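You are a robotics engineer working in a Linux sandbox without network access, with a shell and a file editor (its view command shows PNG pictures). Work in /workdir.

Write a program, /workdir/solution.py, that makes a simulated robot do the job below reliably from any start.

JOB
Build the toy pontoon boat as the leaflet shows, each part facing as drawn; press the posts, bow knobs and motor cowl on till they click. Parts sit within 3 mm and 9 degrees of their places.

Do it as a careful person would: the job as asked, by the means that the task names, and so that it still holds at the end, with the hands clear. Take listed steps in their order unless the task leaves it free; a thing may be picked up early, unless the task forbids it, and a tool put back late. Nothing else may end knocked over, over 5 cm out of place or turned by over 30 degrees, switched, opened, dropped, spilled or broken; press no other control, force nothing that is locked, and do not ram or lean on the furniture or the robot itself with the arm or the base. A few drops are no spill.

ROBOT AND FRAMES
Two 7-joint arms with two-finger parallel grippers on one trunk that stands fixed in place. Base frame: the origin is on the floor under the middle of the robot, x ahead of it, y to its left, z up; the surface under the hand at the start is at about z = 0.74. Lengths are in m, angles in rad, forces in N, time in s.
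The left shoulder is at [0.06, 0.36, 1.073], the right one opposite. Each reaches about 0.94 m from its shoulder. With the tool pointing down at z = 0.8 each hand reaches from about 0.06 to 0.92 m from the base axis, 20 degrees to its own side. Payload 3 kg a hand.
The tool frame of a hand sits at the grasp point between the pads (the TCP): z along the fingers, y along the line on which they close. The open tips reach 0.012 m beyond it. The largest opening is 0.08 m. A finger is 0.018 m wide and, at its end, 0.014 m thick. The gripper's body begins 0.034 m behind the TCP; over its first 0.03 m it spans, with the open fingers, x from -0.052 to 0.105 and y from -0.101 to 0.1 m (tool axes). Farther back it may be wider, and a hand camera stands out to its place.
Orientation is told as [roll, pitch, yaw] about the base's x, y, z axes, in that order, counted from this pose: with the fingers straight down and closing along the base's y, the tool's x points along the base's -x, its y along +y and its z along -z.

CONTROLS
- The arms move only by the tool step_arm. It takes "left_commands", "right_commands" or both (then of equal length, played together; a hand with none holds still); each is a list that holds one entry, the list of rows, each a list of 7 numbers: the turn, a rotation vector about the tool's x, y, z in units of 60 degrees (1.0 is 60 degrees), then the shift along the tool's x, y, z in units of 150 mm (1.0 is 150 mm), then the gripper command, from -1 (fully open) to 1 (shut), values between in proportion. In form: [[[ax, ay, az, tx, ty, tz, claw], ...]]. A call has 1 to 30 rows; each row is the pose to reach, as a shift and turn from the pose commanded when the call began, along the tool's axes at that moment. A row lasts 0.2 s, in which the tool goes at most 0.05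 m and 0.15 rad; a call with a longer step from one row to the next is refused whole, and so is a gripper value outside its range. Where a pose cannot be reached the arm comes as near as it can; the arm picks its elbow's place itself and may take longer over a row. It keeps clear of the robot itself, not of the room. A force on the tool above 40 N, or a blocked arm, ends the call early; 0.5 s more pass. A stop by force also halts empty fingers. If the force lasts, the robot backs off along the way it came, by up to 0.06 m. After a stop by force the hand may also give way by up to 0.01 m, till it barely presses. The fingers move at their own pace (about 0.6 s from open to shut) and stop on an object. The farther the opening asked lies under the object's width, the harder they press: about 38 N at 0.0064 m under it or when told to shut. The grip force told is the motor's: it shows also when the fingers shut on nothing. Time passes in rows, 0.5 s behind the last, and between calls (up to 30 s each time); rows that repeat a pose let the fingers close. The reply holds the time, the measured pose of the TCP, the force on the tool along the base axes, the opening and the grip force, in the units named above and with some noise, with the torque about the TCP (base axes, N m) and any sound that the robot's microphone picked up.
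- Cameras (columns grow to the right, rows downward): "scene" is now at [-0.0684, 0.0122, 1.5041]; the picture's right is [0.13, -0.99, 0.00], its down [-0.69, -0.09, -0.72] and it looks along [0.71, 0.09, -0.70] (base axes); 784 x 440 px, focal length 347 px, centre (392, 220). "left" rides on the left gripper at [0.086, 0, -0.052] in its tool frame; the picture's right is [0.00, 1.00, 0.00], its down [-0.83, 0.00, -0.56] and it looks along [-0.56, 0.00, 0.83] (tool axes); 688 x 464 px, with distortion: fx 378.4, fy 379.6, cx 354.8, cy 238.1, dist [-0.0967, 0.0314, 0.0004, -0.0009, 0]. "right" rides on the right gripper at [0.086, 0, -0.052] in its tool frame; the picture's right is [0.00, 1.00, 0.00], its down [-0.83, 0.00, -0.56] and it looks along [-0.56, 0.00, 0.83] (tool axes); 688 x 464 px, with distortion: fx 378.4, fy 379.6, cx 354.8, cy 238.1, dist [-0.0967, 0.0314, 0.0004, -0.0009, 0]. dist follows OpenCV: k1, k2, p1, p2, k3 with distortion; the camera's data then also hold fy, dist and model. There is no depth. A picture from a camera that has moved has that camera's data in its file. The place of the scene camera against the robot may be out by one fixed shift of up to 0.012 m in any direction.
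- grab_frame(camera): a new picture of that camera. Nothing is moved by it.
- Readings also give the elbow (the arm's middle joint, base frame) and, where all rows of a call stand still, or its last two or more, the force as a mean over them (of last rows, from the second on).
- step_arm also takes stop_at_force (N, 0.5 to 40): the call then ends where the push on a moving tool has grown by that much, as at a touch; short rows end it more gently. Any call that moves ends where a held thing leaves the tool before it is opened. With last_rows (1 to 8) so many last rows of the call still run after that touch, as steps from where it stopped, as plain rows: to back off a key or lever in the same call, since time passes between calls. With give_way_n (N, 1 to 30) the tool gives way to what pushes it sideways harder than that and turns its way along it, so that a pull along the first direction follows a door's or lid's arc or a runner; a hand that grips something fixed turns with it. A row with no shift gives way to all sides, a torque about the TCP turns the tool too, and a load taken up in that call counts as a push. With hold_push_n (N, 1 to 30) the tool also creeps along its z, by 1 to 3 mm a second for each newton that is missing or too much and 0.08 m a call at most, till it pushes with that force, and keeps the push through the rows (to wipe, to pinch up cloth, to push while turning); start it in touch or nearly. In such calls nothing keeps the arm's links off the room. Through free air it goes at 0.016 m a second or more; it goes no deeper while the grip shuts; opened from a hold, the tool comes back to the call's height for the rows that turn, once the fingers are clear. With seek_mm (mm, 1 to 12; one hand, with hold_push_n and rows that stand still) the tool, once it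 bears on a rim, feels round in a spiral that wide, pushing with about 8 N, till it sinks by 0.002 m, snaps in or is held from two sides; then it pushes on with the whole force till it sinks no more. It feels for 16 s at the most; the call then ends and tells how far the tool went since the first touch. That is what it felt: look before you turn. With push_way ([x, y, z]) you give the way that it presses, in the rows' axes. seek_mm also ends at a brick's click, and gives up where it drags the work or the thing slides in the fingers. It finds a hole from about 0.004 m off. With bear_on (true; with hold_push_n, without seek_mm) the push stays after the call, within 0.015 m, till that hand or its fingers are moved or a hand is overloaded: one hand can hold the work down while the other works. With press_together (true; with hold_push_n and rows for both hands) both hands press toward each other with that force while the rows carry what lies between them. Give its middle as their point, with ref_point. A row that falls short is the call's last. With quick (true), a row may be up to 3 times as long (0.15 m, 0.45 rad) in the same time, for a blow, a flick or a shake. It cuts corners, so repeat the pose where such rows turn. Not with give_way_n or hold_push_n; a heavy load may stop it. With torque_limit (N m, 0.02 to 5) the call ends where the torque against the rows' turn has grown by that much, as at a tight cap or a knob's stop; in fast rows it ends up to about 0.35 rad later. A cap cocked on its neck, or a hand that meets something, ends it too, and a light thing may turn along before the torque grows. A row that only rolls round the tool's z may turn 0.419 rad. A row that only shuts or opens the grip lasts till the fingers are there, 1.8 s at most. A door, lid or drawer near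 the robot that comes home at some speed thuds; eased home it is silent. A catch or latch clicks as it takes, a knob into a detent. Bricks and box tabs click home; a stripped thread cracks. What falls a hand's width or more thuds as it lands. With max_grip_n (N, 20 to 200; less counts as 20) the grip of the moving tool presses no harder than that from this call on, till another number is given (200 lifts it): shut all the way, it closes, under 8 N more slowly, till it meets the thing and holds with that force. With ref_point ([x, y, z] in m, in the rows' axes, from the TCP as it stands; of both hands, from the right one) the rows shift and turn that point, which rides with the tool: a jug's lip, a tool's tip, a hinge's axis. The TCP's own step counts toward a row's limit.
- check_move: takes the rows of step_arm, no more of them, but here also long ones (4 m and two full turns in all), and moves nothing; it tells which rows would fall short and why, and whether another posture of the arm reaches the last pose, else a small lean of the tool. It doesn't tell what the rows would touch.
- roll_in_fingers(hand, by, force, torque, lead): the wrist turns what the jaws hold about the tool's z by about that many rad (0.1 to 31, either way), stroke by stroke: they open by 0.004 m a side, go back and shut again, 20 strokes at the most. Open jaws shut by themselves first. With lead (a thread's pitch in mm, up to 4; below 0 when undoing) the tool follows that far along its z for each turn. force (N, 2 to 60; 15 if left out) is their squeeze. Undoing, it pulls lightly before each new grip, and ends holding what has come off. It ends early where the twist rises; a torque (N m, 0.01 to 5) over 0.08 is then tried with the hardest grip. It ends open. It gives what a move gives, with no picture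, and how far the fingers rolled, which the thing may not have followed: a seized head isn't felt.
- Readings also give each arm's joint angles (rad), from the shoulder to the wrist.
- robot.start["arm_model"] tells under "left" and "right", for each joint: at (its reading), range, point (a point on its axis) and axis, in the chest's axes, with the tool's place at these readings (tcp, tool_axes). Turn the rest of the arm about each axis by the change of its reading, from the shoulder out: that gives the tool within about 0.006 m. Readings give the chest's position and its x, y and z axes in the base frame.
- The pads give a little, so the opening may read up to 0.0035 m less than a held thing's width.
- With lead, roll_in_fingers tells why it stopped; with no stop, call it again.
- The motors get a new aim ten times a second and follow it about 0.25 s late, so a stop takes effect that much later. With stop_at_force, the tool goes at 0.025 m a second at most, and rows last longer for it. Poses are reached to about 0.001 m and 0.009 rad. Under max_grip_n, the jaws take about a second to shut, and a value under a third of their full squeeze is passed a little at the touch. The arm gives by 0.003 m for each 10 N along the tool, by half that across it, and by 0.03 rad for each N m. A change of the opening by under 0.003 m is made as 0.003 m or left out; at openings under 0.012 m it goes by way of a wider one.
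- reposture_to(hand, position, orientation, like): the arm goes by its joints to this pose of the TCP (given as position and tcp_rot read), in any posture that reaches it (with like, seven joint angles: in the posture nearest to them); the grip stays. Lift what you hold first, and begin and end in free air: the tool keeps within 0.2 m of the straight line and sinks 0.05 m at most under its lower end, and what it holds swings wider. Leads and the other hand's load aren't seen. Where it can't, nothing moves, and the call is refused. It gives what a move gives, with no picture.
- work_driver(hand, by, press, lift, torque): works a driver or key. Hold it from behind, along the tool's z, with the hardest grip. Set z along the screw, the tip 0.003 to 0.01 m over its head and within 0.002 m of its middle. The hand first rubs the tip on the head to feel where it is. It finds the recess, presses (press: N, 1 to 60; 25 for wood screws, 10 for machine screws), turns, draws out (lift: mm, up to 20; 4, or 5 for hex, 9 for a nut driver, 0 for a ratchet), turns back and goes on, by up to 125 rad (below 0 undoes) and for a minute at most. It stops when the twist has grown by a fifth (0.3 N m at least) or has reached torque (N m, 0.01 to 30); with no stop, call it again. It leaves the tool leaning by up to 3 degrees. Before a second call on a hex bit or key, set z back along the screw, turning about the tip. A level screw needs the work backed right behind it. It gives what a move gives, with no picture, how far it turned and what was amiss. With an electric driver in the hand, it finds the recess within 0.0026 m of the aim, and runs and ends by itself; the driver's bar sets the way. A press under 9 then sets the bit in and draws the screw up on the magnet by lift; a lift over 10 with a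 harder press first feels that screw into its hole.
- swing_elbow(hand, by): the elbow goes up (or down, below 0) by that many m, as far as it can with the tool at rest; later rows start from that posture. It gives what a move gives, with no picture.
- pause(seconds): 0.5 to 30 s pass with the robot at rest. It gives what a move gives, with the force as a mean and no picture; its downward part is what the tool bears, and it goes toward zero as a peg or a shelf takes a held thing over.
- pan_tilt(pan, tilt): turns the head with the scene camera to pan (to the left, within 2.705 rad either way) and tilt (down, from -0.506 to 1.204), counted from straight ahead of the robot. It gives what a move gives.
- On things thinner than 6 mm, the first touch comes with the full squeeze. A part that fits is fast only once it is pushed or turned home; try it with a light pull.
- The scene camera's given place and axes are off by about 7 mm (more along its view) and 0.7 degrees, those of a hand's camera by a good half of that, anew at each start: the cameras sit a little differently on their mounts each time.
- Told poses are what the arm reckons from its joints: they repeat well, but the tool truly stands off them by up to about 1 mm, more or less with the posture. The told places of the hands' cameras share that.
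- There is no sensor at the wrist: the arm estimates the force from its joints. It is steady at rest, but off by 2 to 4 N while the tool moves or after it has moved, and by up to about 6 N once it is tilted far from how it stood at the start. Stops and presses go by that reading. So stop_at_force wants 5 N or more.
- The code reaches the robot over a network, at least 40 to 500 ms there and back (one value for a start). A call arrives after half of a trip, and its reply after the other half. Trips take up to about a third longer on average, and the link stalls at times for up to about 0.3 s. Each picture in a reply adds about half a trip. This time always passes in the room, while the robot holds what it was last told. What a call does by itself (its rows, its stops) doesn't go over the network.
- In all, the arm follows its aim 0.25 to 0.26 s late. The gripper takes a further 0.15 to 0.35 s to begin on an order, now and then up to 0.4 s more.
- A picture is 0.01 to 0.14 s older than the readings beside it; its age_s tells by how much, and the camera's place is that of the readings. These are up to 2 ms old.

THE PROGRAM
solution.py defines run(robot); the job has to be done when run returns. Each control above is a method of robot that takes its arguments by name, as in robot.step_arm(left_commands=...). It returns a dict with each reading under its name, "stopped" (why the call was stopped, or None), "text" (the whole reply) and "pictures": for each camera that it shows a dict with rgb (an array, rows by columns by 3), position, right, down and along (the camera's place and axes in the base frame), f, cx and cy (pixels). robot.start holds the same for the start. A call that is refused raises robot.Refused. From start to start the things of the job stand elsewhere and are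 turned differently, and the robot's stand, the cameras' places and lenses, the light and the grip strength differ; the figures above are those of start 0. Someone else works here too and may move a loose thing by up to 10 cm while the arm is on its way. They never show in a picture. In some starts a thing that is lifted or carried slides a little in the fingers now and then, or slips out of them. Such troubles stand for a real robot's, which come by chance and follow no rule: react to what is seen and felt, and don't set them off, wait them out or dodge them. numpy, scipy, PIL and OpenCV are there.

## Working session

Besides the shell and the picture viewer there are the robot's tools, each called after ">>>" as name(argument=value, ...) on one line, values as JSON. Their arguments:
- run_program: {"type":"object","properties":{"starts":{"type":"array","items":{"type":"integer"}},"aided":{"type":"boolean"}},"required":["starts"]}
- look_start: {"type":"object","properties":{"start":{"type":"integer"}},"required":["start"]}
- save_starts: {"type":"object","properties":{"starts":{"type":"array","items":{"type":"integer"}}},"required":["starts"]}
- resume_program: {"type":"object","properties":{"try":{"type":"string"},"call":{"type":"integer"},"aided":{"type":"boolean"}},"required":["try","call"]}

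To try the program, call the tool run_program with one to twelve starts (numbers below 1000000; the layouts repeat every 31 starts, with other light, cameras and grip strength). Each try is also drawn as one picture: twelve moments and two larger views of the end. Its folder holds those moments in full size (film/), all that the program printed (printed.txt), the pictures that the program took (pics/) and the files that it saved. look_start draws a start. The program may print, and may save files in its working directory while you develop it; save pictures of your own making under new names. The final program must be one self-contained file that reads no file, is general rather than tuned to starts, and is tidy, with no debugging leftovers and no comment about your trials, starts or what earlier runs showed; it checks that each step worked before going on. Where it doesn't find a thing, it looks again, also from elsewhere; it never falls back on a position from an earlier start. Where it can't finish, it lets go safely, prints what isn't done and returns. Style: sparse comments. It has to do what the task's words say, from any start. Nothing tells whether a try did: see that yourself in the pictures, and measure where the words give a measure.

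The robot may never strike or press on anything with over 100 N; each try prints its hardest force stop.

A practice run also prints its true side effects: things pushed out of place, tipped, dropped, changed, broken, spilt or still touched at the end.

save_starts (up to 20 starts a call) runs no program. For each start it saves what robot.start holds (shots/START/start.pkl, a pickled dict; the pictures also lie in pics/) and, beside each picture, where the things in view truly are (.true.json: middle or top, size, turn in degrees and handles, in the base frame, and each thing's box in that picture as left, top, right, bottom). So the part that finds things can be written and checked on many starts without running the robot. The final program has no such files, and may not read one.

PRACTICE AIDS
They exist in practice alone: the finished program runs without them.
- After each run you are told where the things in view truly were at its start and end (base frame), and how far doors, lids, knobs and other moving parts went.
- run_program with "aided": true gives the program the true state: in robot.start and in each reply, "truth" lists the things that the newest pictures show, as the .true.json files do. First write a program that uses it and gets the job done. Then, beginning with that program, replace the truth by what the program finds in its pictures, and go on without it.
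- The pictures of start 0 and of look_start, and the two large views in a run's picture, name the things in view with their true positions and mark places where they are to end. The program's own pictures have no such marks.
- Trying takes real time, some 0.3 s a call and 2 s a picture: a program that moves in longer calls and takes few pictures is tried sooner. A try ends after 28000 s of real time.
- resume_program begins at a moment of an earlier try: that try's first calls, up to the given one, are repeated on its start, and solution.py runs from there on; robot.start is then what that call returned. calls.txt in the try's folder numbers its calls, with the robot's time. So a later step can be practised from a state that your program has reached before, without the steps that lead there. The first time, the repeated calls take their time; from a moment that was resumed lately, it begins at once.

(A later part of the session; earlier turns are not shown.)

```bash
cd /workdir && cat src/55_plan.py
```

```text
# ---------------------------------------------------------------- the leaflet's steps, and how the parts are held

Grip = namedtuple("Grip", "pose width cost play", defaults=(0.005,))
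Hold = namedtuple("Hold", "place yaw width cost slides rise play", defaults=(0, (), 0, 5))
Plan = namedtuple("Plan", "cost arm grip opening goal")
NO_PLAN = Plan(np.inf, None, None, None, None)


class Step:
    """A part's seat on the boat: x runs to the bow, y to port.

    The pins meet the part `entry` above its seat, and it is let go of `drop` above it.
    """

    def __init__(self, kind, x, y, z, carrier, yaw=0, entry=9, drop=0, clicks=False):
        self.kind, self.carrier, self.entry, self.drop, self.clicks = kind, carrier, entry / 1000, drop / 1000, clicks
        self.seat = pose(np.array([x, y, z]) / 1000, yaw * DEG * Z)


DECK = 47
STEPS = [
    Step(MIDDLE_PLANK, 0, 0, 38, HULL),
    Step(RED_PLANK, 0, 50, 38, HULL, entry=18, drop=7), Step(GREEN_PLANK, 0, -50, 38, HULL, entry=18, drop=7),
    Step(COOLER, -80, 0, DECK, MIDDLE_PLANK), Step(TABLE, 58, 0, DECK, MIDDLE_PLANK),
    Step(BENCH, -60, 52, DECK, RED_PLANK), Step(BENCH, 58, 52, DECK, RED_PLANK),
    Step(BENCH, 58, -52, DECK, GREEN_PLANK, yaw=180),
    Step(CHAIR, -79, -48, DECK, GREEN_PLANK), Step(CONSOLE, -34, -48, DECK, GREEN_PLANK),
    Step(OUTBOARD, -163, 0, 12, HULL),
    Step(GREEN_KNOB, 113, -58, DECK, HULL, clicks=True), Step(RED_KNOB, 113, 58, DECK, HULL, clicks=True),
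    Step(COWL, -163, 0, 59, OUTBOARD, clicks=True),
    *[Step(POST, x, y, DECK, HULL, clicks=True) for x in BEAMS[:2] for y in both(58)],
    Step(CANOPY, -60, 0, DECK + 75.3, POST)]

# The TCP's place, the tool's yaw (None for any), the width there, and how far the hand may slide and rise.
BY_EDGES = Hold((0, 0, 15), 0, 49, slides=(15, 30, 50))
HOLDS = {
    HULL: [Hold((-7, 0, 38), 90, 18, slides=(12,))],
    MIDDLE_PLANK: [BY_EDGES, Hold((-80, 0, 22), 90, 7.8, 1.8)],
    RED_PLANK: [BY_EDGES, Hold((38, 2, 22), 90, 6, 2.2)],
    GREEN_PLANK: [BY_EDGES, Hold((-34, 2, 22), 90, 7.8, 1.8)],
    COOLER: [Hold((0, 0, 19), 0, 23, 0, (9,), 6), Hold((0, 0, 19), 90, 33, 0.1, (6,), 6)],
    TABLE: [Hold((0, 0, 28), None, 32, rise=5), Hold((0, 0, 5), None, 22, 1, rise=3)],
    BENCH: [Hold((0, 12.5, 31), 0, 9, 0, (15,)), Hold((0, 0, 16), 0, 34, 0.5), Hold((0, 0, 15), 90, 66, 0.8, (9,))],
    CHAIR: [Hold((-3, 0, 17), 0, 26), Hold((-8.5, 0, 35), 90, 7, 0.6, (6,))],
    CONSOLE: [Hold((0, 0, 25), 0, 32, 0, (5,), 6), Hold((-1.5, 0, 27), 90, 25, 1, (7,), 5)],
    OUTBOARD: [Hold((0, 0, 43), None, 30, rise=5)],
    COWL: [Hold((0, 0, 16), None, 30.8, rise=3)],
    RED_KNOB: [Hold((0, 0, 16), None, 14.8, rise=2)], GREEN_KNOB: [Hold((0, 0, 16), None, 14.8, rise=2)],
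    POST: [Hold((0, 0, z), None, 13.2, (65 - z) / 50) for z in (65, 42, 15)],
    CANOPY: [Hold((0, 0, 20), 0, 24)]}
FURNITURE = (COOLER, TABLE, BENCH, CHAIR, CONSOLE)


def proper_holds(thing, up):
    """The holds that keep a thing in a known pose, each with a line on which the fingers may close."""
    for hold in HOLDS[thing.base]:
        for yaw in np.arange(0, 360, 15) if hold.yaw is None else (hold.yaw, hold.yaw + 180):
            closing = pose(turn=yaw * DEG * Z)[:3, 1]
            if abs(closing @ up) < (0.15 if hold.yaw is None else 0.65):
                yield hold, closing


def any_holds(thing, up):
    """The proper holds, and rough ones across a thing at any yaw, in which it may turn."""
    yield from proper_holds(thing, up)
    middle, first = 1000 * thing.kind.middle, unit(np.cross(up, X if abs(up[0]) < 0.7 else Y))
    corners = 1000 * thing.kind.corners - middle
    for yaw in np.arange(0, 360, 15):
        closing = apply(pose(turn=yaw * DEG * up), first)
        across, length = corners @ closing, np.ptp(corners @ np.cross(up, closing))
        width, slides = np.ptp(across), (length / 2 - 20,) * int(length > 70)
        if width < 68:
            yield Hold(middle + closing * (across.max() - width / 2), None, width, 1.5 + width / 30, slides, 3, width - 4), closing


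def grips(thing, up, most_lean, holds):
    """The ways to hold a thing from above, as poses of the tool; both they and `up` are in the thing's frame."""
    found, floor = [], (thing.kind.corners @ up).min()
    for hold, closing in holds(thing, up):
        point, ahead = np.array(hold.place) / 1000, unit(np.cross(up, closing))
        frame = pose(point)
        frame[:3, :3] = np.column_stack([ahead, closing, np.cross(ahead, closing)])
        awkward = hold.cost + 4 * abs(closing @ up) + sum(0.4 * (closing @ other > 0.8) for other in thing.tried)
        for lean, slide, rise in itertools.product(np.arange(-most_lean, most_lean + 1, 10) * DEG,
                                                   [0, *hold.slides, *np.negative(hold.slides)], {0, hold.rise}):
            lift = max(0, 1000 * (floor - point @ up) + 14) + 12 * np.cos(lean) + 9 * abs(np.sin(lean)) - 12
            cost = awkward + 2 * abs(lean) + 0.003 * abs(slide) / thing.kind.radius + rise / 15
            found.append(Grip(frame @ pose((slide * X - (lift + rise) * Z) / 1000, lean * Y),
                              hold.width / 1000, cost, hold.play / 1000))
    return found


def rising(thing):
    """Poses, with their costs, in which to let go of a thing so that it comes to stand, or nearer to that."""
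    if thing.upright:
        return [(np.eye(4), 0)]
    return [(shifted(thing.kind.grounded(turned(rest, tilt * axis)), drop * Z), 3 * (1 - rest[2, 2]) + 6 * tilt + 250 * drop)
            for rest, tipping in thing.kind.rests if rest[2, 2] > thing.pose[2, 2] + 0.3 or rest[2, 2] > 0.99
            for tilt in np.arange(0, 0.7 * tipping, 5 * DEG) for axis in ((X, -X, Y, -Y) if tilt else (X,))
            for drop in (0, 0.006)]


def lying(thing):
    """The pose in which a thing is laid down as it is."""
    rest = thing.kind.resting(thing.pose)
    return [(shifted(rest, -apply(rest, thing.kind.middle) * (1, 1, 0) - LEVEL * Z), 0)]


def clears_table(tool, opening):
    fingers, body = hand_boxes(opening)
    return abs(tool[2, 1]) < 0.65 and tool[2, 2] < 0.02 and height(body, tool) > 0.004 and height(fingers, tool) > 0.0005


def righting_grips(thing):
    """The grips by which a thing that lies on the table can be brought nearer to standing."""
    rest, stances = thing.kind.resting(thing.pose), [shifted(stance, LEVEL * Z) for stance, _ in rising(thing)]
    return [grip for grip in grips(thing, rest[2, :3], 50, any_holds) if clears_table(rest @ grip.pose, grip.width)
            and any(clears_table(stance @ grip.pose, grip.width) for stance in stances)]


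def access(arm, thing, place, grip, points):
    """The cost of having the hand about a thing that rests at `place`, and the opening to use there."""
    tool = place @ grip.pose
    if not clears_table(tool, grip.width):
        return np.inf, None
    fingers, body = hand_boxes(grip.width)
    cost = max(arm.strain(tool), arm.strain(shifted(tool, 0.09 * Z)))
    if cost == np.inf:
        return cost, None
    ups = [shifted(tool, up * Z) for up in (0, 0.02, 0.045, 0.08)]
    room = min(height(body, tool), gap(body, grip.pose, thing.kind.corners), *(gap(body, up, points) for up in ups))
    if room < 0.004:
        return np.inf, None
    points = points[points[:, 2] > LEVEL + height(fingers, tool) - 0.0005]
    opening = min(WIDE, grip.width + np.clip(min(gap(fingers, up, points) for up in ups), 0.004, 0.016))
    slack = min((opening - grip.width) / 2, *(gap(hand_boxes(opening)[0], up, points) for up in ups))
    if slack < 0.0015:
        return np.inf, None
    return cost + max(0, 1 - room / 0.015) + 3 * max(0, 1 - slack / 0.006) ** 2, opening


def ways_to_take(arms, thing, place, others, most_lean=50, holds=proper_holds):
    """Plans, as yet without a goal, to pick up a thing that stands at `place`; the cheapest first."""
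    points, ways = cloud(others, place[:3, 3]), []
    for arm, grip in itertools.product(arms, grips(thing, place[2, :3], most_lean, holds)):
        cost, opening = access(arm, thing, place, grip, points)
        if cost < np.inf:
            ways.append(Plan(grip.cost + cost, arm, grip, opening, None))
    return sorted(ways, key=lambda way: way.cost)


def likeness_of(way):
    """What tells ways of taking a round thing apart."""
    return way.arm.side, *way.grip.pose[2].round(4)


def plan_move(ways, thing, goals, others, onward=lambda goal: 0):
    """The cheapest of the ways that leads to one of the goals. These come in the order of their own costs."""
    best = NO_PLAN
    if not thing.kind.period and thing.upright:
        alike = itertools.groupby(sorted(ways, key=likeness_of), likeness_of)
        ways = sorted((next(group) for _, group in alike), key=lambda way: way.cost)
    usable = {}
    for goal, extra in goals:
        if not ways or ways[0].cost + extra > best.cost - 0.05:
            break
        stance, found = tuple(goal[2].round(4)), best
        if stance not in usable:
            usable[stance] = [way for way in ways if clears_table(goal @ way.grip.pose, way.grip.width)]
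        points = cloud(others, goal[:3, 3]) if usable[stance] else None
        for way in usable[stance]:
            if way.cost + extra < found.cost:
                cost = way.cost + extra + access(way.arm, thing, goal, way.grip, points)[0]
                if cost < found.cost - 0.05:
                    found = way._replace(cost=cost, goal=goal)
        if found is not best:
            best = min(best, found._replace(cost=found.cost + onward(goal)), key=lambda plan: plan.cost)
    return best
```

```bash
cd /workdir && cat src/60_job.py
```

```text
def reach_left(arm, spots, points=np.zeros((1, 3))):
    """How far an upright hand could reach beyond the farthest of a thing's points, with the thing at each spot."""
    turns = Rotation.from_rotvec(spots[:, 2:3] * Z).as_matrix()[:, :2]
    places = spots[:, None, :2] + np.einsum("nij,kj->nki", turns, points)
    return 0.8 - np.linalg.norm(places - arm.shoulder[:2], axis=2).max(1)


def choice(spots, costs, step=0.025, count=100):
    """The cheapest spots that differ from each other, as poses with their costs."""
    order = np.argsort(costs)
    _, firsts = np.unique(np.column_stack([spots[order, :2] // step, spots[order, 2]]), axis=0, return_index=True)
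    return [(pose((*spots[i, :2], LEVEL), spots[i, 2] * Z), costs[i]) for i in order[np.sort(firsts)[:count]]]


# ---------------------------------------------------------------- handling things

SURVEY = {  # place of the TCP, yaw and forward lean in degrees
    "left": [((0.62, 0.15, 1.06), 0, 22), ((0.60, 0.52, 1.04), 0, -5), ((0.64, 0.62, 1.02), 80, 0),
             *[((0.68, 0.30, 0.91), yaw, 0) for yaw in (80, -5, -90, -175)]],
    "right": [((0.64, -0.12, 1.04), 0, 22), ((0.60, -0.16, 1.0), 0, -12),
              *[((0.72, -0.17, 0.91), yaw, 0) for yaw in (-70, 15, 100, 185)]]}
HOVER = 0.09
CRUISE = 0.065
SNUG = (0.0003, 0.001, 0.002, 0.005, 0.005, 0.02)
LOOSE = (0.005, 0.001, 0.005, 0.01, 0.2, 0.05)


class Hands:
    def __init__(self, robot):
        self.world = World()
        self.left, self.right = self.arms = Arm(robot, "left"), Arm(robot, "right")
        self.active = None

    def route(self, arm, goal):
        """The lowest way to a pose on which the hand and its load keep clear of all things."""
        points, boxes = cloud(self.world.known(arm.held)), [(np.vstack(hand_boxes(arm.opening)), np.eye(4))]
        if arm.held:
            boxes.append((arm.held.kind.bounds, inverse(arm.grip.pose)))

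        def room(tool):
            return min(min(gap(part, tool @ seat, points), height(part, tool @ seat)) for part, seat in boxes)
        needs, ends = np.minimum((room(arm.pose) - 0.002, 1, room(goal) - 0.002), 0.015), (arm.pose, goal)
        lowest = max(end[2, 3] + CRUISE - height(part, end @ seat) for end in ends for part, seat in boxes)
        for top, back in itertools.product(np.arange(max(lowest, min(arm.pose[2, 3], goal[2, 3])), 1.15, 0.02), (0, 0.08)):
            stops = [arm.pose, *(shifted(end, (-back, 0, max(0, top - end[2, 3]))) for end in ends), goal]
            legs = [arm.way(a, b, step=0.03 if arm.held else 0.04) for a, b in zip(stops, stops[1:])]
            if all(arm.spare(tool) > 0 and room(tool) >= need for leg, need in zip(legs, needs) for tool in leg):
                return [tool for leg in legs for tool in leg + leg[-1:]]
        raise Trouble("there is no free way for the arm")

    def travel(self, arm, goal):
        for _ in range(3):
            if arm.play(self.route(arm, goal)):
                return
        raise Trouble("the arm is held up")

    def park(self, arm):
        self.travel(arm, tool_pose((0.5, 0.6 * np.sign(arm.shoulder[1]), 1.03)))
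        arm.straighten()

    def use(self, arm):
        """Leaves the table to one arm."""
        if arm is not self.active:
            self.active = None
            self.park(self.right if arm is self.left else self.left)
            self.active = arm

    def look_from(self, arm, place, yaw, lean=0):
        """A view from this pose, or from the nearest one on the way to the shoulder that the arm can take."""
        self.use(arm)
        tool = tool_pose(place, yaw * DEG, -lean * DEG * Y)
        while arm.spare(tool) < 0.02:
            tool = shifted(tool, 0.01 * unit((arm.shoulder - tool[:3, 3]) * (1, 1, 0)))
        while arm.strain(tool) == np.inf:
            tool = turned(tool, 0.2 * Z)
        if not arm.held:
            arm.opening = WIDE
        self.travel(arm, tool)
        return arm.view()

    def survey(self):
        for arm in self.arms:
            for lookout in SURVEY[arm.side]:
                self.world.take_in(self.look_from(arm, *lookout))
            arm.camera.calibrated = True

    def inspect(self, thing):
        """Looks from three sides for a thing around where it was; False if it isn't there."""
        arm = min(self.arms, key=lambda arm: np.linalg.norm(arm.shoulder - thing.middle) - 0.1 * (arm is self.active))
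        above, views = (*thing.middle[:2], LEVEL + 0.16 + 0.7 * thing.kind.radius), []
        for yaw in (-110, 10, 130) if arm is self.left else (-130, -10, 110):
            views.append(self.look_from(arm, above, yaw))
            self.world.update(views[-1], thing)
        return self.world.rummage(views, thing)

    def hunt(self, thing):
        """Looks for a thing around where it was, then all over the table; False if it is nowhere."""
        if thing.pose is not None and self.inspect(thing):
            return True
        for arm in sorted(self.arms, key=lambda arm: arm is not self.active):
            for lookout in SURVEY[arm.side]:
                view = self.look_from(arm, *lookout)
                for toppled in (False, True):
                    if self.world.seek(view, thing, toppled=toppled) and self.inspect(thing):
                        return True
        thing.lost = False
        return False

    def find(self, *needed):
        """Hunts for the things that have gone from their places."""
        for thing in self.world.things:
            if (thing.lost or thing.pose is None and thing in needed) and not self.hunt(thing) and thing in needed:
                thing.lost = True
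                raise Trouble(f"the {thing.kind.name} is nowhere to be seen")

    def pick(self, thing, plan):
        """Lifts a thing as planned; False if things have turned out otherwise."""
        world, arm, grip, planned = self.world, plan.arm, plan.grip, thing.pose
        self.use(arm)
        arm.opening = plan.opening
        self.travel(arm, shifted(planned @ grip.pose, HOVER * Z))
        views = []
        for above in (0.035, 0):
            views.append(arm.view())
            world.sight(views[-1], thing)
            if any(other.lost for other in world.things) or not close(planned, thing.pose, 0.01, 0.2):
                break
            if not above and close(planned, thing.pose, 0.003, 0.1):
                fit(views, thing, world.known(thing), CLOSELY, (0.0015, 0.001))
            cost, opening = access(arm, thing, thing.pose, grip, cloud(world.known(thing), thing.middle))
            if cost == np.inf:
                break
            arm.opening, planned, tool = opening, thing.pose, thing.pose @ grip.pose
            arm.settle(shifted(tool, Z * (arm.pose - tool)[2, 3]))
            if not arm.glide(shifted(tool, above * Z), step=0.02 if above else 0.005, stop_at_force=12):
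                break
        else:
            if arm.take(thing, grip):
                thing.stand = None
                arm.glide(shifted(arm.pose, 0.015 * Z), step=0.005)
                return True
            arm.set_opening(opening)
        thing.tried.append(grip.pose[:3, 1])
        arm.glide(shifted(arm.pose, Z * max(0, (planned @ grip.pose)[2, 3] + HOVER - arm.pose[2, 3])))
        return False

    def look_held(self, arm):
        """A view in which the held thing's place in the fingers has been measured."""
        view, thing = arm.view(), arm.held
        scene, frame = self.world.known(thing), turned(view.tool, -lean_of(view.tool))

        def attempt(freedom, x, z, pitch):
            shade = Thing(thing.kind, frame @ pose((x, 0, z), pitch * Y) @ inverse(frame) @ thing.pose)
            fit([view], shade, scene, freedom, frame=frame)
            verdict, moved = Verdict(view, shade, scene), inverse(frame) @ shade.pose @ inverse(thing.pose) @ frame
            oddness = np.linalg.norm(moved[:3, 3] * (20, 20, 8)) + 0.6 * np.linalg.norm(turn_of(moved))
            return verdict.colour + verdict.edges - oddness, verdict, shade.pose
        tried = [attempt(SNUG, 0, z, 0) for z in (0, 0.005)]
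        if max(verdict.edges for _, verdict, _ in tried) < 0.8:
            tried += [attempt(LOOSE, *start) for start in itertools.product(both(0.006) + (0,), (0, 0.007), both(0.25) + (0,))]
        _, verdict, place = max(tried, key=lambda entry: entry[0])
        if verdict.fits:
            thing.pose, arm.grip = place, arm.grip._replace(pose=inverse(place) @ view.tool)
        elif Verdict(view, thing, scene).colour < 0.5:
            raise Trouble(f"the {thing.kind.name} has shifted in the fingers")
        view.hand = Stack("hand", [(view.hand.kind, np.eye(4)), (thing.kind, inverse(arm.grip.pose))], view.tool)
        return view

    def release(self, arm, by=0.008):
        arm.held = None
        arm.set_opening(float(arm.read("width")) + by)
        away = Z if arm.pose[2, 2] < -0.5 else -arm.pose[:3, 2]
        arm.glide(shifted(arm.pose, 0.01 * away), step=0.005)
        arm.glide(shifted(arm.pose, 0.06 * away))

    def set_down(self, arm, goal):
        world, thing = self.world, arm.held
        self.travel(arm, shifted(goal @ arm.grip.pose, CRUISE * Z))
        world.update(self.look_held(arm), thing)
        points, tool = cloud(world.known(thing), goal[:3, 3]), goal @ arm.grip.pose
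        if gap(thing.kind.bounds, goal, points) < 0.002 or \
                access(arm, thing, goal, arm.grip, points)[0] == np.inf:
            raise Trouble(f"there is no room for the {thing.kind.name}")
        arm.glide(shifted(tool, CRUISE * Z))
        arm.glide(shifted(tool, -0.001 * Z), step=0.005, stop_at_force=8)
        self.release(arm, 0.008 if goal[2, 2] > 0.999 else 0.014)
        thing.pose, thing.lost = thing.kind.resting(goal), goal[2, 2] < 0.999

    def open_spots(self, thing, arm, stances, away_from=()):
        """Goals for a thing within easy reach of an arm, with room around them and not far from where it is."""
        spots = self.world.spots(thing.kind, np.arange(0, 360, 30) * DEG, [*self.world.known(thing), *away_from])
        costs = 6 - 3 * np.minimum(np.minimum(spots[:, 3], 0.09) / 0.05, reach_left(arm, spots) / 0.03)
        costs += 3 * np.linalg.norm(spots[:, :2] - thing.middle[:2], axis=1) + 1.5 * (reach_left(self.left, spots) < 0.02)
        for other in away_from:
            costs += 50 * np.maximum(0, 0.2 - np.linalg.norm(spots[:, :2] - other.middle[:2], axis=1))
        spots = choice(spots, costs, count=300)
        goals = [(spot @ stance, cost + extra) for stance, extra in stances(thing) for spot, cost in spots]
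        return sorted(goals, key=lambda goal: goal[1])

    def move(self, thing, goals, holds=proper_holds, **options):
        """Sets a thing down on one of the goals that `goals` gives for an arm; False if there is no way to."""
        for _ in range(5):
            self.find(thing)
            others = self.world.known(thing)
            plans = [plan_move(ways, thing, goals(arm), others, **options) for arm in self.arms
                     if (ways := ways_to_take([arm], thing, thing.pose, others, holds=holds))]
            plan = min([NO_PLAN, *plans], key=lambda plan: plan.cost)
            if plan is NO_PLAN:
                return False
            if self.pick(thing, plan):
                self.set_down(plan.arm, plan.goal)
                return True
        raise Trouble(f"the {thing.kind.name} can't be picked up")

    def lay_open(self, thing):
        """Moves a fallen thing as it lies to where it can be righted; False if there is no way to."""
        useful, others = righting_grips(thing), self.world.known(thing)

        def onward(goal):
            points = cloud(others, goal[:3, 3])
            return next((0 for grip in useful for arm in self.arms if access(arm, thing, goal, grip, points)[0] < 2), np.inf)
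        return self.move(thing, lambda arm: self.open_spots(thing, arm, lying), any_holds, onward=onward)

    def obstacle(self, thing, fixed):
        """The loose thing to clear away so that this one can be taken."""
        world, options = self.world, []
        pieces = world.pieces(thing, *fixed)
        loose = [other for other in pieces if np.linalg.norm(other.middle - thing.middle) < 0.3 and (
            other.kind in FURNITURE or other.stand[0] is world.rack and other.kind is POST
            if other.stand else other is not world.leaflet)]
        fixed, clouds = [*fixed, *(other for other in pieces if other not in loose)], [cloud([other]) for other in loose]
        for way in ways_to_take(self.arms, thing, thing.pose, fixed, holds=any_holds)[:100]:
            blockers = [other for other, points in zip(loose, clouds)
                        if access(way.arm, thing, thing.pose, way.grip, points)[0] == np.inf]
            options += [(way.cost + 2 * len(blockers) + other.middle[0], other) for other in blockers]
        if not options:
            raise Trouble(f"there is no way to move the {thing.kind.name}")
        blockers = list(dict.fromkeys(other for _, other in sorted(options, key=lambda option: option[0])))
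        return world.single_out(next((other for other in blockers if ways_to_take(
            self.arms, other, other.pose, [thing, *fixed, *(set(loose) - {other})])), blockers[0]))

    def set_aside(self, thing, away_from=()):
        """Stands a thing on an open spot, or does something that leads there."""
        if not (self.move(thing, lambda arm: self.open_spots(thing, arm, rising, away_from), any_holds)
                or not thing.upright and self.lay_open(thing)):
            self.set_aside(self.obstacle(thing, away_from), (*away_from, thing))

    def let_go(self):
        """Lowers whatever is held onto an open spot, also if its place in the fingers is in doubt."""
        for arm in self.arms:
            thing = arm.held
            if thing:
                way = Plan(0, arm, arm.grip, None, None)
                for stances in (rising, lying):
                    plan = plan_move([way], thing, self.open_spots(thing, arm, stances), self.world.known(thing))
                    if plan is not NO_PLAN:
                        self.travel(arm, shifted(plan.goal @ arm.grip.pose, CRUISE * Z))
                        break
                fingers, _ = hand_boxes(arm.grip.width)
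                arm.push_down(height(fingers, arm.pose) - 0.001, 7, 0.002)
                self.release(arm, 0.014)
                thing.lost = True


# ---------------------------------------------------------------- the job

ON_PINS = (0.0005, 0.0005, 0.01, 0.02, 0.02, 0.1)
HOPS = np.array([(0, 0, 0), (1.2, 0, 0), (-1.2, 0, 0), (0, 1.1, 0), (0, -1.1, 0),
                 (1.1, 1, 0), (-1.1, -1, 0), (1.1, -1, 0), (-1.1, 1, 0), (2.4, 0, 0), (-2.4, 0, 0)]) / 1000


class Job(Hands):
    @property
    def todo(self):
        return [step for step in STEPS if all(seat is not step.seat for _, seat in self.world.boat.pieces)]

    def yards(self, *ignored):
        """Goals for the hull at which the left arm reaches every seat."""
        world = self.world
        spots = world.spots(HULL, np.arange(0, 360, 5) * DEG, world.known(world.boat, *ignored))
        reach = reach_left(self.left, spots, np.array([step.seat[:3, 3] for step in STEPS]))
        return choice(spots, 4 - 3 * np.minimum(spots[:, 3] / 0.04, reach / 0.025) - 5 * np.minimum(reach, 0.06), 0.01)

    def make_yard(self):
        """Brings the hull within the left arm's reach, after clearing a place for it."""
        world = self.world
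        self.find(*world.things)
        loose = world.known(world.leaflet, world.rack, world.boat)
        for movable in ([], [thing for thing in loose if thing.kind is CANOPY], loose):
            yards = self.yards(*movable)
            if yards and yards[0][1] < 2.7:
                break
        yard = Thing(HULL, yards[0][0])
        for thing in movable:
            for _ in range(5):
                if gap(HULL.bounds, yard.pose, cloud([thing]), 0.03) < 0.025:
                    self.set_aside(thing, [yard])
        if not self.move(world.boat, lambda arm: self.yards()):
            raise Trouble("there is no way to move the hull")

    def seats(self, step):
        """The poses in which a part may be let go of on the boat."""
        return [(self.world.boat.pose @ shifted(step.seat, step.drop * Z) @ pose(turn=spin * Z), 0)
                for spin in np.arange(0, 6.28, step.kind.period or 30 * DEG)]

    def mounting(self, thing, place, step):
        """The plan to mount a thing that stands at `place`; its cost leaves out what the seat asks in any case."""
        others, seats = self.world.known(thing), self.seats(step)
        for lean in range(0, 50, 10):
            at_seat = ways_to_take([self.left], thing, seats[0][0], others, lean)
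            if at_seat:
                plan = plan_move(ways_to_take([self.left], thing, place, others, lean + 10), thing, seats, others)
                return plan._replace(cost=max(0, plan.cost - at_seat[0].cost))
        raise Trouble(f"the seat of the {thing.kind.name} is out of reach")

    def stage(self, thing, step):
        """Puts a thing on a free spot from which it can be mounted, or does something that leads there."""
        def goals(arm):
            spots = self.world.spots(thing.kind, np.arange(0, 360, 30) * DEG, self.world.known(thing))
            reach = np.minimum(reach_left(self.left, spots), reach_left(arm, spots) + 0.05)
            return choice(spots, 6 - 3 * np.minimum(np.minimum(spots[:, 3], 0.09) / 0.05, reach / 0.02))

        def onward(goal):
            cost = self.mounting(thing, goal, step).cost
            return cost if cost < 2 else np.inf
        if not (thing.upright and self.move(thing, goals, onward=onward)):
            self.set_aside(thing)

    def part_for(self, step):
        world = self.world
        if step.kind is POST and not any(thing.kind is POST for thing in world.things):
            world.single_out(world.rack.members()[-1])
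        return min((thing for thing in world.known() if thing.kind is step.kind),
                   key=lambda thing: np.linalg.norm(thing.middle - self.left.shoulder) - thing.lost)

    def in_place(self, step, thing):
        """Whether a part has fallen into its seat and needs no more."""
        seats = [shifted(seat, -step.drop * Z) for seat, _ in self.seats(step)]
        return not step.clicks and any(close(seat, thing.pose, 0.003, 0.3) for seat in seats) and self.seated(step, thing, 0)

    def fetch(self, step, thing):
        """Picks up a part with the left hand and gives the plan to mount it, or None if it is in place."""
        for _ in range(12):
            self.find(thing, self.world.boat)
            if self.in_place(step, thing):
                return None
            plan = self.mounting(thing, thing.pose, step) if thing.upright else NO_PLAN
            if plan.cost > 2.5:
                self.stage(thing, step)
            elif self.pick(thing, plan):
                return plan
        raise Trouble(f"the {step.kind.name} can't be picked up")

    def seat_in(self, views, step):
        """Where the views show the seat of a step, going by the pieces that carry it."""
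        world, boat, view = self.world, self.world.boat, views[-1]
        scene = world.known(boat, self.left.held)
        fit(views, boat, scene, CLOSELY)
        verdict, place = Verdict(view, boat, scene), boat.pose
        if verdict.edges < 0.75 and world.seek(view, boat, 0.13, 0.2, verdict.edges + 0.1):
            if not close(place, boat.pose, 0.003, 0.03):
                raise Trouble("the boat has been moved")
        elif verdict.shown > 0.03 and not verdict.matches:
            boat.lost = True
            raise Trouble("the boat is not in sight")
        carrier = Stack("carrier", [piece for piece in boat.pieces if piece[0] is step.carrier], boat.pose)
        scene += [piece for piece in boat.members() if piece.kind is not step.carrier]
        fit(views, carrier, scene, (0.0003, 0.0003, 0, 0, 0, 0.002), (0.0015, 0.001))
        return carrier.pose @ step.seat

    def line_up(self, step, spin):
        """Brings the held part just above its pins; gives the tool's pose at which it is to be let go of."""
        arm, views = self.left, []
        aim = shifted(self.world.boat.pose @ step.seat @ spin @ arm.grip.pose, step.drop * Z)
        for above in (0.03, 0.004):
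            for _ in range(4):
                tool, hover = aim, shifted(aim, (step.entry - step.drop + above) * Z)
                if np.linalg.norm((hover - arm.pose)[:2, 3]) > 0.01:
                    self.travel(arm, hover)
                else:
                    arm.glide(shifted(arm.pose, Z * max(0, (hover - arm.pose)[2, 3])),
                              shifted(hover, Z * max(0, (arm.pose - hover)[2, 3])), hover, step=0.01)
                views.append(self.look_held(arm))
                aim = shifted(self.seat_in(views[-2:], step) @ spin @ arm.grip.pose, step.drop * Z)
                if close(tool, aim, 0.003, 0.06):
                    break
        return aim

    def insert(self, step, spin):
        """Lowers the held part onto its pins, trying a little aside if it comes to stand on them."""
        arm = self.left
        for hop in HOPS:
            tool = self.line_up(step, spin)
            above = (arm.pose - tool)[2, 3]
            arm.settle(shifted(tool, (tool[:3, :3] @ hop) * (1, 1, 0) + above * Z))
            if arm.push_down(above + 0.004, 10, 0.001) < tool[2, 3] + (0.006 if step.clicks else 0.004):
                return
        raise Trouble(f"the {step.kind.name} doesn't go onto its pins")

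    def press(self):
        """Pushes the held part home, with a new grip for each harder try; True once it has clicked."""
        arm = self.left
        for force in (26, 31, 34, 34):
            if not arm.clicked:
                arm.push_down(0.03, force, 0.0015)
            if not arm.clicked:
                arm.set_opening(arm.grip.width + 0.006)
                arm.set_opening(0)
        return arm.clicked

    def seated(self, step, thing, first_yaw=None):
        """Looks whether a part sits in its seat and faces as it should, if need be from other sides too."""
        world, arm = self.world, self.left
        for yaw in (first_yaw, 120, 240):
            view = arm.view() if yaw is None else self.look_from(arm, thing.middle + 0.12 * Z, yaw)
            seat, scene = self.seat_in([view], step), world.known(thing)
            facing = best_of([view], thing.kind, [seat], scene, margin=7).pose
            thing.pose = seat if close(seat, facing, 1, 1) else facing
            fit([view], thing, scene, ON_PINS)
            verdict = Verdict(view, thing, scene)
            if verdict.fits and close(seat, thing.pose, 0.0025, 0.1):
                return True
        thing.lost = True
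        return False

    def fit_on(self, step, plan):
        world, arm, thing = self.world, plan.arm, plan.arm.held
        arm.clicked = False
        thing.tried.append(plan.grip.pose[:3, 1])
        self.insert(step, pose(turn=yaw_of(inverse(world.boat.pose @ step.seat) @ plan.goal) * Z))
        clicked = step.clicks and self.press()
        self.release(arm)
        thing.pose = world.boat.pose @ step.seat
        if not (clicked or self.seated(step, thing)):
            raise Trouble(f"the {step.kind.name} isn't in its seat")
        if step.clicks and not clicked:
            print(f"Not done: the {step.kind.name} is in its seat, but was not heard to click.")

    def mount(self, step):
        thing, boat = self.part_for(step), self.world.boat
        if plan := self.fetch(step, thing):
            self.fit_on(step, plan)
        self.world.things.remove(thing)
        boat.arrange(boat.pieces + [(step.kind, step.seat)])

    def insist(self, action, *arguments):
        """Does something, starting it afresh a few times if it goes wrong."""
        for tries_left in reversed(range(6)):
            try:
                self.let_go()
                return action(*arguments)
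            except Trouble:
                if not tries_left:
                    raise
                if self.active and not self.active.held:
                    self.active.glide(shifted(self.active.pose, np.clip(0.9 - self.active.pose[2, 3], 0, 0.05) * Z))

    def build(self):
        self.insist(self.survey)
        self.insist(self.make_yard)
        while self.todo:
            self.insist(self.mount, self.todo[0])


def run(robot):
    job = Job(robot)
    try:
        job.build()
    except (Trouble, robot.Refused) as trouble:
        print(f"Stopped, as {trouble}. Not mounted: {', '.join(step.kind.name for step in job.todo)}.")
    with contextlib.suppress(Trouble, robot.Refused):
        job.insist(job.park, job.active or job.left)
```

```bash
cd /workdir && cat src/10_geom.py src/20_models.py
```

```text
"""Builds the toy pontoon boat.

The left arm brings the hull within its reach and mounts the parts in the leaflet's order;
the right arm passes it the parts that lie too far off. All things are located by fitting
solid models to the hand cameras' pictures. Model sizes are in mm, all else in m and rad.
"""
import contextlib
import itertools
import re
from collections import namedtuple
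from functools import cache, cached_property

import cv2
import numpy as np
from scipy.spatial import ConvexHull, KDTree
from scipy.spatial.transform import Rotation

X, Y, Z = np.eye(3)
DEG = np.pi / 180


# ---------------------------------------------------------------- poses and solids

def pose(place=(0, 0, 0), turn=(0, 0, 0)):
    T = np.eye(4)
    T[:3, :3] = cv2.Rodrigues(np.array(turn, float))[0]
    T[:3, 3] = place
    return T


def inverse(T):
    out = np.eye(4)
    out[:3, :3] = T[:3, :3].T
    out[:3, 3] = -T[:3, :3].T @ T[:3, 3]
    return out


def apply(T, points):
    return points @ T[:3, :3].T + T[:3, 3]


def shifted(T, by):
    out = T.copy()
    out[:3, 3] += by
    return out


def turned(T, turn):
    """T turned about its own origin; the turn is given along the outer axes."""
    out = T.copy()
    out[:3, :3] = pose(turn=turn)[:3, :3] @ T[:3, :3]
    return out


def turn_of(T):
    return Rotation.from_matrix(T[:3, :3]).as_rotvec()


def yaw_of(T):
    return np.arctan2(T[1, 0] - T[0, 1], T[0, 0] + T[1, 1])


def close(a, b, distance, angle):
    return np.linalg.norm(a[:3, 3] - b[:3, 3]) < distance and np.linalg.norm(turn_of(inverse(a) @ b)) < angle


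def wrap(angle, period=2 * np.pi):
    return (angle + period / 2) % period - period / 2


def unit(v):
    return v / np.maximum(np.linalg.norm(v, axis=-1, keepdims=True), 1e-12)


class Solid:
    """A convex lump of one paint."""

    def __init__(self, corners, paint):
        self.corners = np.array(corners, float) / 1000
        self.paint = paint
        hull = ConvexHull(self.corners)
        self.planes, face = np.unique(hull.equations.round(9), axis=0, return_inverse=True)
        self.facets, self.facet_face = hull.simplices, face.ravel()
        i, k = np.nonzero(self.facet_face[:, None] < self.facet_face[hull.neighbors])
        self.edges = np.column_stack([hull.simplices[i, (k + 1) % 3], hull.simplices[i, (k + 2) % 3]])
        self.sides = np.column_stack([self.facet_face[i], self.facet_face[hull.neighbors[i, k]]])
        self.low, self.high, self.volume = self.corners.min(0), self.corners.max(0), hull.volume


def box(xs, ys, zs, paint, rounding=0):
    if not rounding:
        return Solid(list(itertools.product(xs, ys, zs)), paint)
    spans = np.sort([xs, ys, zs], axis=1)
    middle, half = spans.mean(1), (spans[:, 1] - spans[:, 0]) / 2 - rounding
    arc = unit(np.array([v for v in itertools.product((0, 1), repeat=3) if any(v)], float))
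    signs = np.array(list(itertools.product((-1, 1), repeat=3)))
    return Solid((middle + signs[:, None] * (half + rounding * arc)).reshape(-1, 3), paint)


def lathe(profile, paint, at=(0, 0), axis=2, sides=24):
    """A round solid; profile lists (radius, height along the axis)."""
    angles = np.arange(sides) * 2 * np.pi / sides
    ring = [(at[0] + r * np.cos(a), at[1] + r * np.sin(a), h) for r, h in profile for a in angles]
    return Solid(np.roll(ring, axis + 1, axis=1), paint)


def cast(solids, origin, rays):
    """Per ray: distance to the first hit, index of the solid that is hit (or -1), normal there."""
    depth = np.full(len(rays), np.inf)
    which = np.full(len(rays), -1)
    normal = np.zeros_like(rays)
    per_ray = 1 / np.where(np.abs(rays) < 1e-12, 1e-12, rays)
    for index, solid in enumerate(solids):
        a, b = (solid.low - origin) * per_ray, (solid.high - origin) * per_ray
        enter = np.minimum(a, b).max(1)
        near = np.flatnonzero((enter <= np.maximum(a, b).min(1)) & (enter < depth))
        if not len(near):
            continue
        slope = rays[near] @ solid.planes[:, :3].T
        slope[slope == 0] = 1e-12
        t = -(solid.planes[:, :3] @ origin + solid.planes[:, 3]) / slope
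        inward = np.where(slope < 0, t, -np.inf)
        enter = inward.max(1)
        hit = (enter <= np.where(slope > 0, t, np.inf).min(1)) & (enter > 0) & (enter < depth[near])
        depth[near[hit]], which[near[hit]] = enter[hit], index
        normal[near[hit]] = solid.planes[inward[hit].argmax(1), :3]
    return depth, which, normal


# ---------------------------------------------------------------- the parts

LEVEL = 0.74

# Against the table's colour: log brightness of a lit top, log red/green, log blue/green.
PAINTS = {
    "table": (0, 0, 0), "white": (0.59, 0.18, 0.09), "paper": (0.6, 0.17, 0.11), "silver": (0.47, 0.15, 0.15),
    "grey": (0.15, 0.11, 0.16), "black": (-0.55, 0.1, 0.13), "hole": (-1.1, 0.1, 0), "pale": (0.29, 0.27, -0.1),
    "wood": (0.13, 0.4, -0.28), "orange": (-0.05, 0.76, -0.68), "yellow": (0.35, 0.28, -0.72),
    "red": (-0.11, 1.07, 0.09), "green": (-0.03, -0.58, -0.35), "blue": (0, -0.32, 0.47),
    "navy": (-0.15, -0.29, 0.46), "sky": (0.44, 0, 0.22)}


class Kind:
    """The model of a part. It looks the same again after a turn by `period` about its z."""

    def __init__(self, name, solids, period=2 * np.pi):
        self.name, self.solids, self.period = name, solids, period
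        self.paints = np.array([list(PAINTS).index(solid.paint) for solid in solids])
        self.corners = np.vstack([solid.corners for solid in solids])
        self.edge_ends = np.vstack([solid.corners[solid.edges] for solid in solids])
        self.edge_planes = np.vstack([solid.planes[solid.sides] for solid in solids])
        self.bounds = np.array([[self.corners.min(0), self.corners.max(0)]])
        self.middle = self.bounds[0].mean(0)
        self.radius = np.linalg.norm(self.corners - self.middle, axis=1).max()

    @cached_property
    def skin(self):
        """Points strewn over the outside, more densely on rare paints, with their normals and paints."""
        random = np.random.default_rng(0)
        facets = np.vstack([solid.corners[solid.facets] for solid in self.solids])
        normals = np.vstack([solid.planes[solid.facet_face, :3] for solid in self.solids])
        paints = np.repeat(self.paints, [len(solid.facets) for solid in self.solids])
        areas = np.linalg.norm(np.cross(facets[:, 1] - facets[:, 0], facets[:, 2] - facets[:, 0]), axis=1) / 2
        odds = areas / np.sqrt(np.bincount(paints, areas)[paints])
        picks = random.choice(len(odds), int(np.clip(areas.sum() / 0.003 ** 2, 800, 8000)), p=odds / odds.sum())
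        points = np.einsum("ij,ijk->ik", random.dirichlet((1, 1, 1), len(picks)), facets[picks])
        above = points + 0.0002 * normals[picks]
        bare = np.all([(above @ solid.planes[:, :3].T + solid.planes[:, 3]).max(1) > 0 for solid in self.solids], 0)
        return points[bare], normals[picks][bare], paints[picks][bare]

    def grounded(self, turn):
        """A turned pose, lifted so that the lowest corner is at z = 0."""
        return shifted(turn, -apply(turn, self.corners)[:, 2].min() * Z)

    def unspun(self, place):
        """The same pose, with the x axis of a round kind turned down."""
        return place if self.period else place @ pose(turn=np.arctan2(-place[2, 1], -place[2, 0]) * Z)

    def resting(self, place):
        """The pose at rest on the table that is nearest to this one."""
        place = self.unspun(place)
        rest = max((rest for rest, _ in self.rests), key=lambda rest: rest[2, :3] @ place[2, :3])
        rest = turned(rest, yaw_of(place @ inverse(rest)) * Z)
        return shifted(rest, (apply(place, self.middle) - apply(rest, self.middle)) * (1, 1, 0) + LEVEL * Z)

    @cached_property
    def rests(self):
        """The poses in which it lies still on a level top, each with the tilt from which it falls back there."""
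        weight = np.average([(solid.low + solid.high) / 2 for solid in self.solids], 0,
                            [solid.volume for solid in self.solids])
        found = {}
        for level in (X, Y) if self.period else (X,):
            outline = ConvexHull((self.corners - weight) @ np.array([level, Z]).T)
            for ends, (out, up, offset) in zip(outline.points[outline.simplices], outline.equations):
                foot = outline.points[outline.points @ (out, up) + offset > -0.001] @ (-up, out)
                tipping = np.arctan2(min(-foot.min(), foot.max()), -offset)
                if np.prod(ends @ (-up, out)) < 0 and tipping > 9 * DEG and (out > -0.01 or self.period):
                    turn = pose(turn=np.arctan2(out, -up) * np.cross(Z, level))
                    found.setdefault(tuple((3 * turn[2]).round()), (self.grounded(turn), tipping))
        return list(found.values())


class Thing:
    """A part at its place. `stand` tells on which stack it sits, and where; `tried` lists the grips used so far."""

    def __init__(self, kind, place=None, stand=None):
        self.kind, self.base, self.pose, self.stand = kind, kind, place, stand
        self.lost, self.tried = False, []

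    @property
    def middle(self):
        return apply(self.pose, self.kind.middle)

    @property
    def upright(self):
        return self.pose[2, 2] > 0.97


class Stack(Thing):
    """Parts that sit on one another and move as one. Each piece is a kind and its pose in the stack."""

    def __init__(self, name, pieces, place=None, period=2 * np.pi):
        super().__init__(pieces[0][0], place)
        self.name = name
        self.arrange(pieces, period)

    def arrange(self, pieces, period=2 * np.pi):
        self.pieces = pieces
        self.kind = Kind(self.name, [Solid(1000 * apply(seat, solid.corners), solid.paint)
                                     for kind, seat in pieces for solid in kind.solids], period)

    def members(self):
        return [Thing(kind, self.pose @ seat, (self, seat)) for kind, seat in self.pieces]


def both(half):
    return -half, half


def pin(x, y, foot, top):
    return lathe([(3, foot), (3, top - 1.2), (2.2, top)], "pale", (x, y), sides=16)


def stud(x, y, foot, top):
    return box((x - 3.9, x + 3.9), (y - 3.9, y + 3.9), (foot, top), "pale")


def hole(x, y, z, radius=3.5):
    return lathe([(radius, z - 0.02), (radius, z + 0.02)], "hole", (x, y), sides=16)


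def bores(places, depth, radius=3.5):
    return [hole(x, y, z, radius) for x, y in places for z in (0, depth)]


def socket(x=0, square=False):
    return box(both(4.3), both(4.3), both(0.02), "hole") if square else hole(x, 0, 0)


def side_plank(side, paint):
    return [box(both(130), (-24.5 * side, 19.5 * side), (0, 8.8), "wood"),
            box(both(130), (19.5 * side, 24.5 * side), (0, 8.8), paint),
            *bores([(x, 8 * side) for x in BEAMS], 8.8), *[pin(x, 2 * side, 8.8, 17.8) for x in (38, 78)]]


def knob(paint):
    return [lathe([(7.4, 0), (7.4, 13.5), (6.4, 15.4), (4, 17)], paint), socket()]


BEAMS = (-113, -7, 113)
HULL = Kind("hull", [
    *[lathe([(14, -143), (16, -141), (16, 122), (12, 142.4), (2, 161.7)], "silver", (y, 16), axis=0)
      for y in both(52)],
    *[box((x - 9, x + 9), both(70), (29, 38), "pale") for x in BEAMS],
    *[pin(x, y, 38, 56.2) for x in BEAMS for y in both(58)], *[pin(x, 0, 38, 47.2) for x in both(113)],
    box((-177, -107), both(12), (6.7, 12), "pale"), box((-119, -107), both(12), (12, 29), "pale"),
    stud(-163, 0, 12, 21)])
MIDDLE_PLANK = Kind("middle plank", [
    box(both(130), both(24.5), (0, 8.8), "wood"), *bores([(-113, 0), (113, 0)], 8.8),
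    pin(58, 0, 8.8, 17.8), stud(-80, 0, 8.8, 17.8)])
RED_PLANK = Kind("red edged plank", side_plank(1, "red") + [pin(x, 2, 8.8, 17.8) for x in (-80, -40)])
GREEN_PLANK = Kind("green edged plank", side_plank(-1, "green") + [stud(x, 2, 8.8, 17.8) for x in (-79, -34)])
COOLER = Kind("cooler", [
    box(both(15.9), both(10.8), (0, 20.2), "orange"), box(both(16.5), both(11.5), (20.2, 25), "white", 1.5),
    socket(square=True)], np.pi)
TABLE = Kind("toy table", [
    lathe([(11, 0), (11, 10)], "wood"), lathe([(4.5, 10), (4.5, 24)], "wood"),
    lathe([(16, 24), (16, 32.1), (15, 33.1)], "yellow"), socket()], 0)
BENCH = Kind("bench", [
    box(both(32.3), both(16.3), (0, 10.9), "navy"), box(both(33), both(17), (10.9, 17.3), "white", 2),
    box(both(33), (8, 17), (17.3, 34.3), "white", 3), socket(-20), socket(20)])
CHAIR = Kind("helm chair", [
    box(both(11.9), both(12.9), (0, 19), "navy", 0.7), box((-12, -5), both(13), (19, 42.1), "navy", 3),
    socket(square=True)])
CONSOLE = Kind("helm console", [
    box(both(11), both(16), (0, 30), "white"), box(both(11), both(16), (20, 36.1), "white", 2),
    box((6.2, 8.9), both(15.7), (36.1, 45.7), "sky"), lathe([(9, -14), (9, -11)], "black", (0, 27), axis=0),
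    socket(square=True)])
OUTBOARD = Kind("outboard", [
    box(both(13), both(11), (0, 12.4), "grey"), box(both(8.8), both(5.5), (12.4, 39), "grey"),
    lathe([(15, 39), (15, 47)], "grey"), pin(0, 0, 47, 56),
    lathe([(5.5, -15.3), (5.5, -13)], "red", (0, 8), axis=0, sides=8), socket(square=True)])
COWL = Kind("motor cowl", [lathe([(15.4, 0), (15.4, 16.5), (12.8, 21.1), (8, 24)], "black"), socket()], 0)
RED_KNOB = Kind("red bow knob", knob("red"), 0)
GREEN_KNOB = Kind("green bow knob", knob("green"), 0)
POST = Kind("post", [lathe([(6.6, 0), (6.6, 75.3)], "white"), pin(0, 0, 75.3, 84.3), socket()], 0)
CANOPY = Kind("canopy", [
    box(both(66), both(70), (0, 5.8), "blue"), *bores(itertools.product(both(53), both(58)), 5.8, 3.65),
    Solid([(56.7 * t, side * (12 - 11 * t * t), z) for t in np.linspace(-1, 1, 11) for side in both(1)
           for z in (5.8, 20.4)], "red")], np.pi)
RACK = Kind("post rack", [box(both(85), both(20), (0, 8), "wood")], np.pi)
RACK_SEATS = [pose((x / 1000, 0, 0.008)) for x in (-69, -23, 23, 69)]
LEAFLET = Kind("leaflet", [Solid([(0.364 * up + back, y, up) for up in (0, 285) for y in both(217) for back in (-4, 3)],
                                 "paper")])
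```

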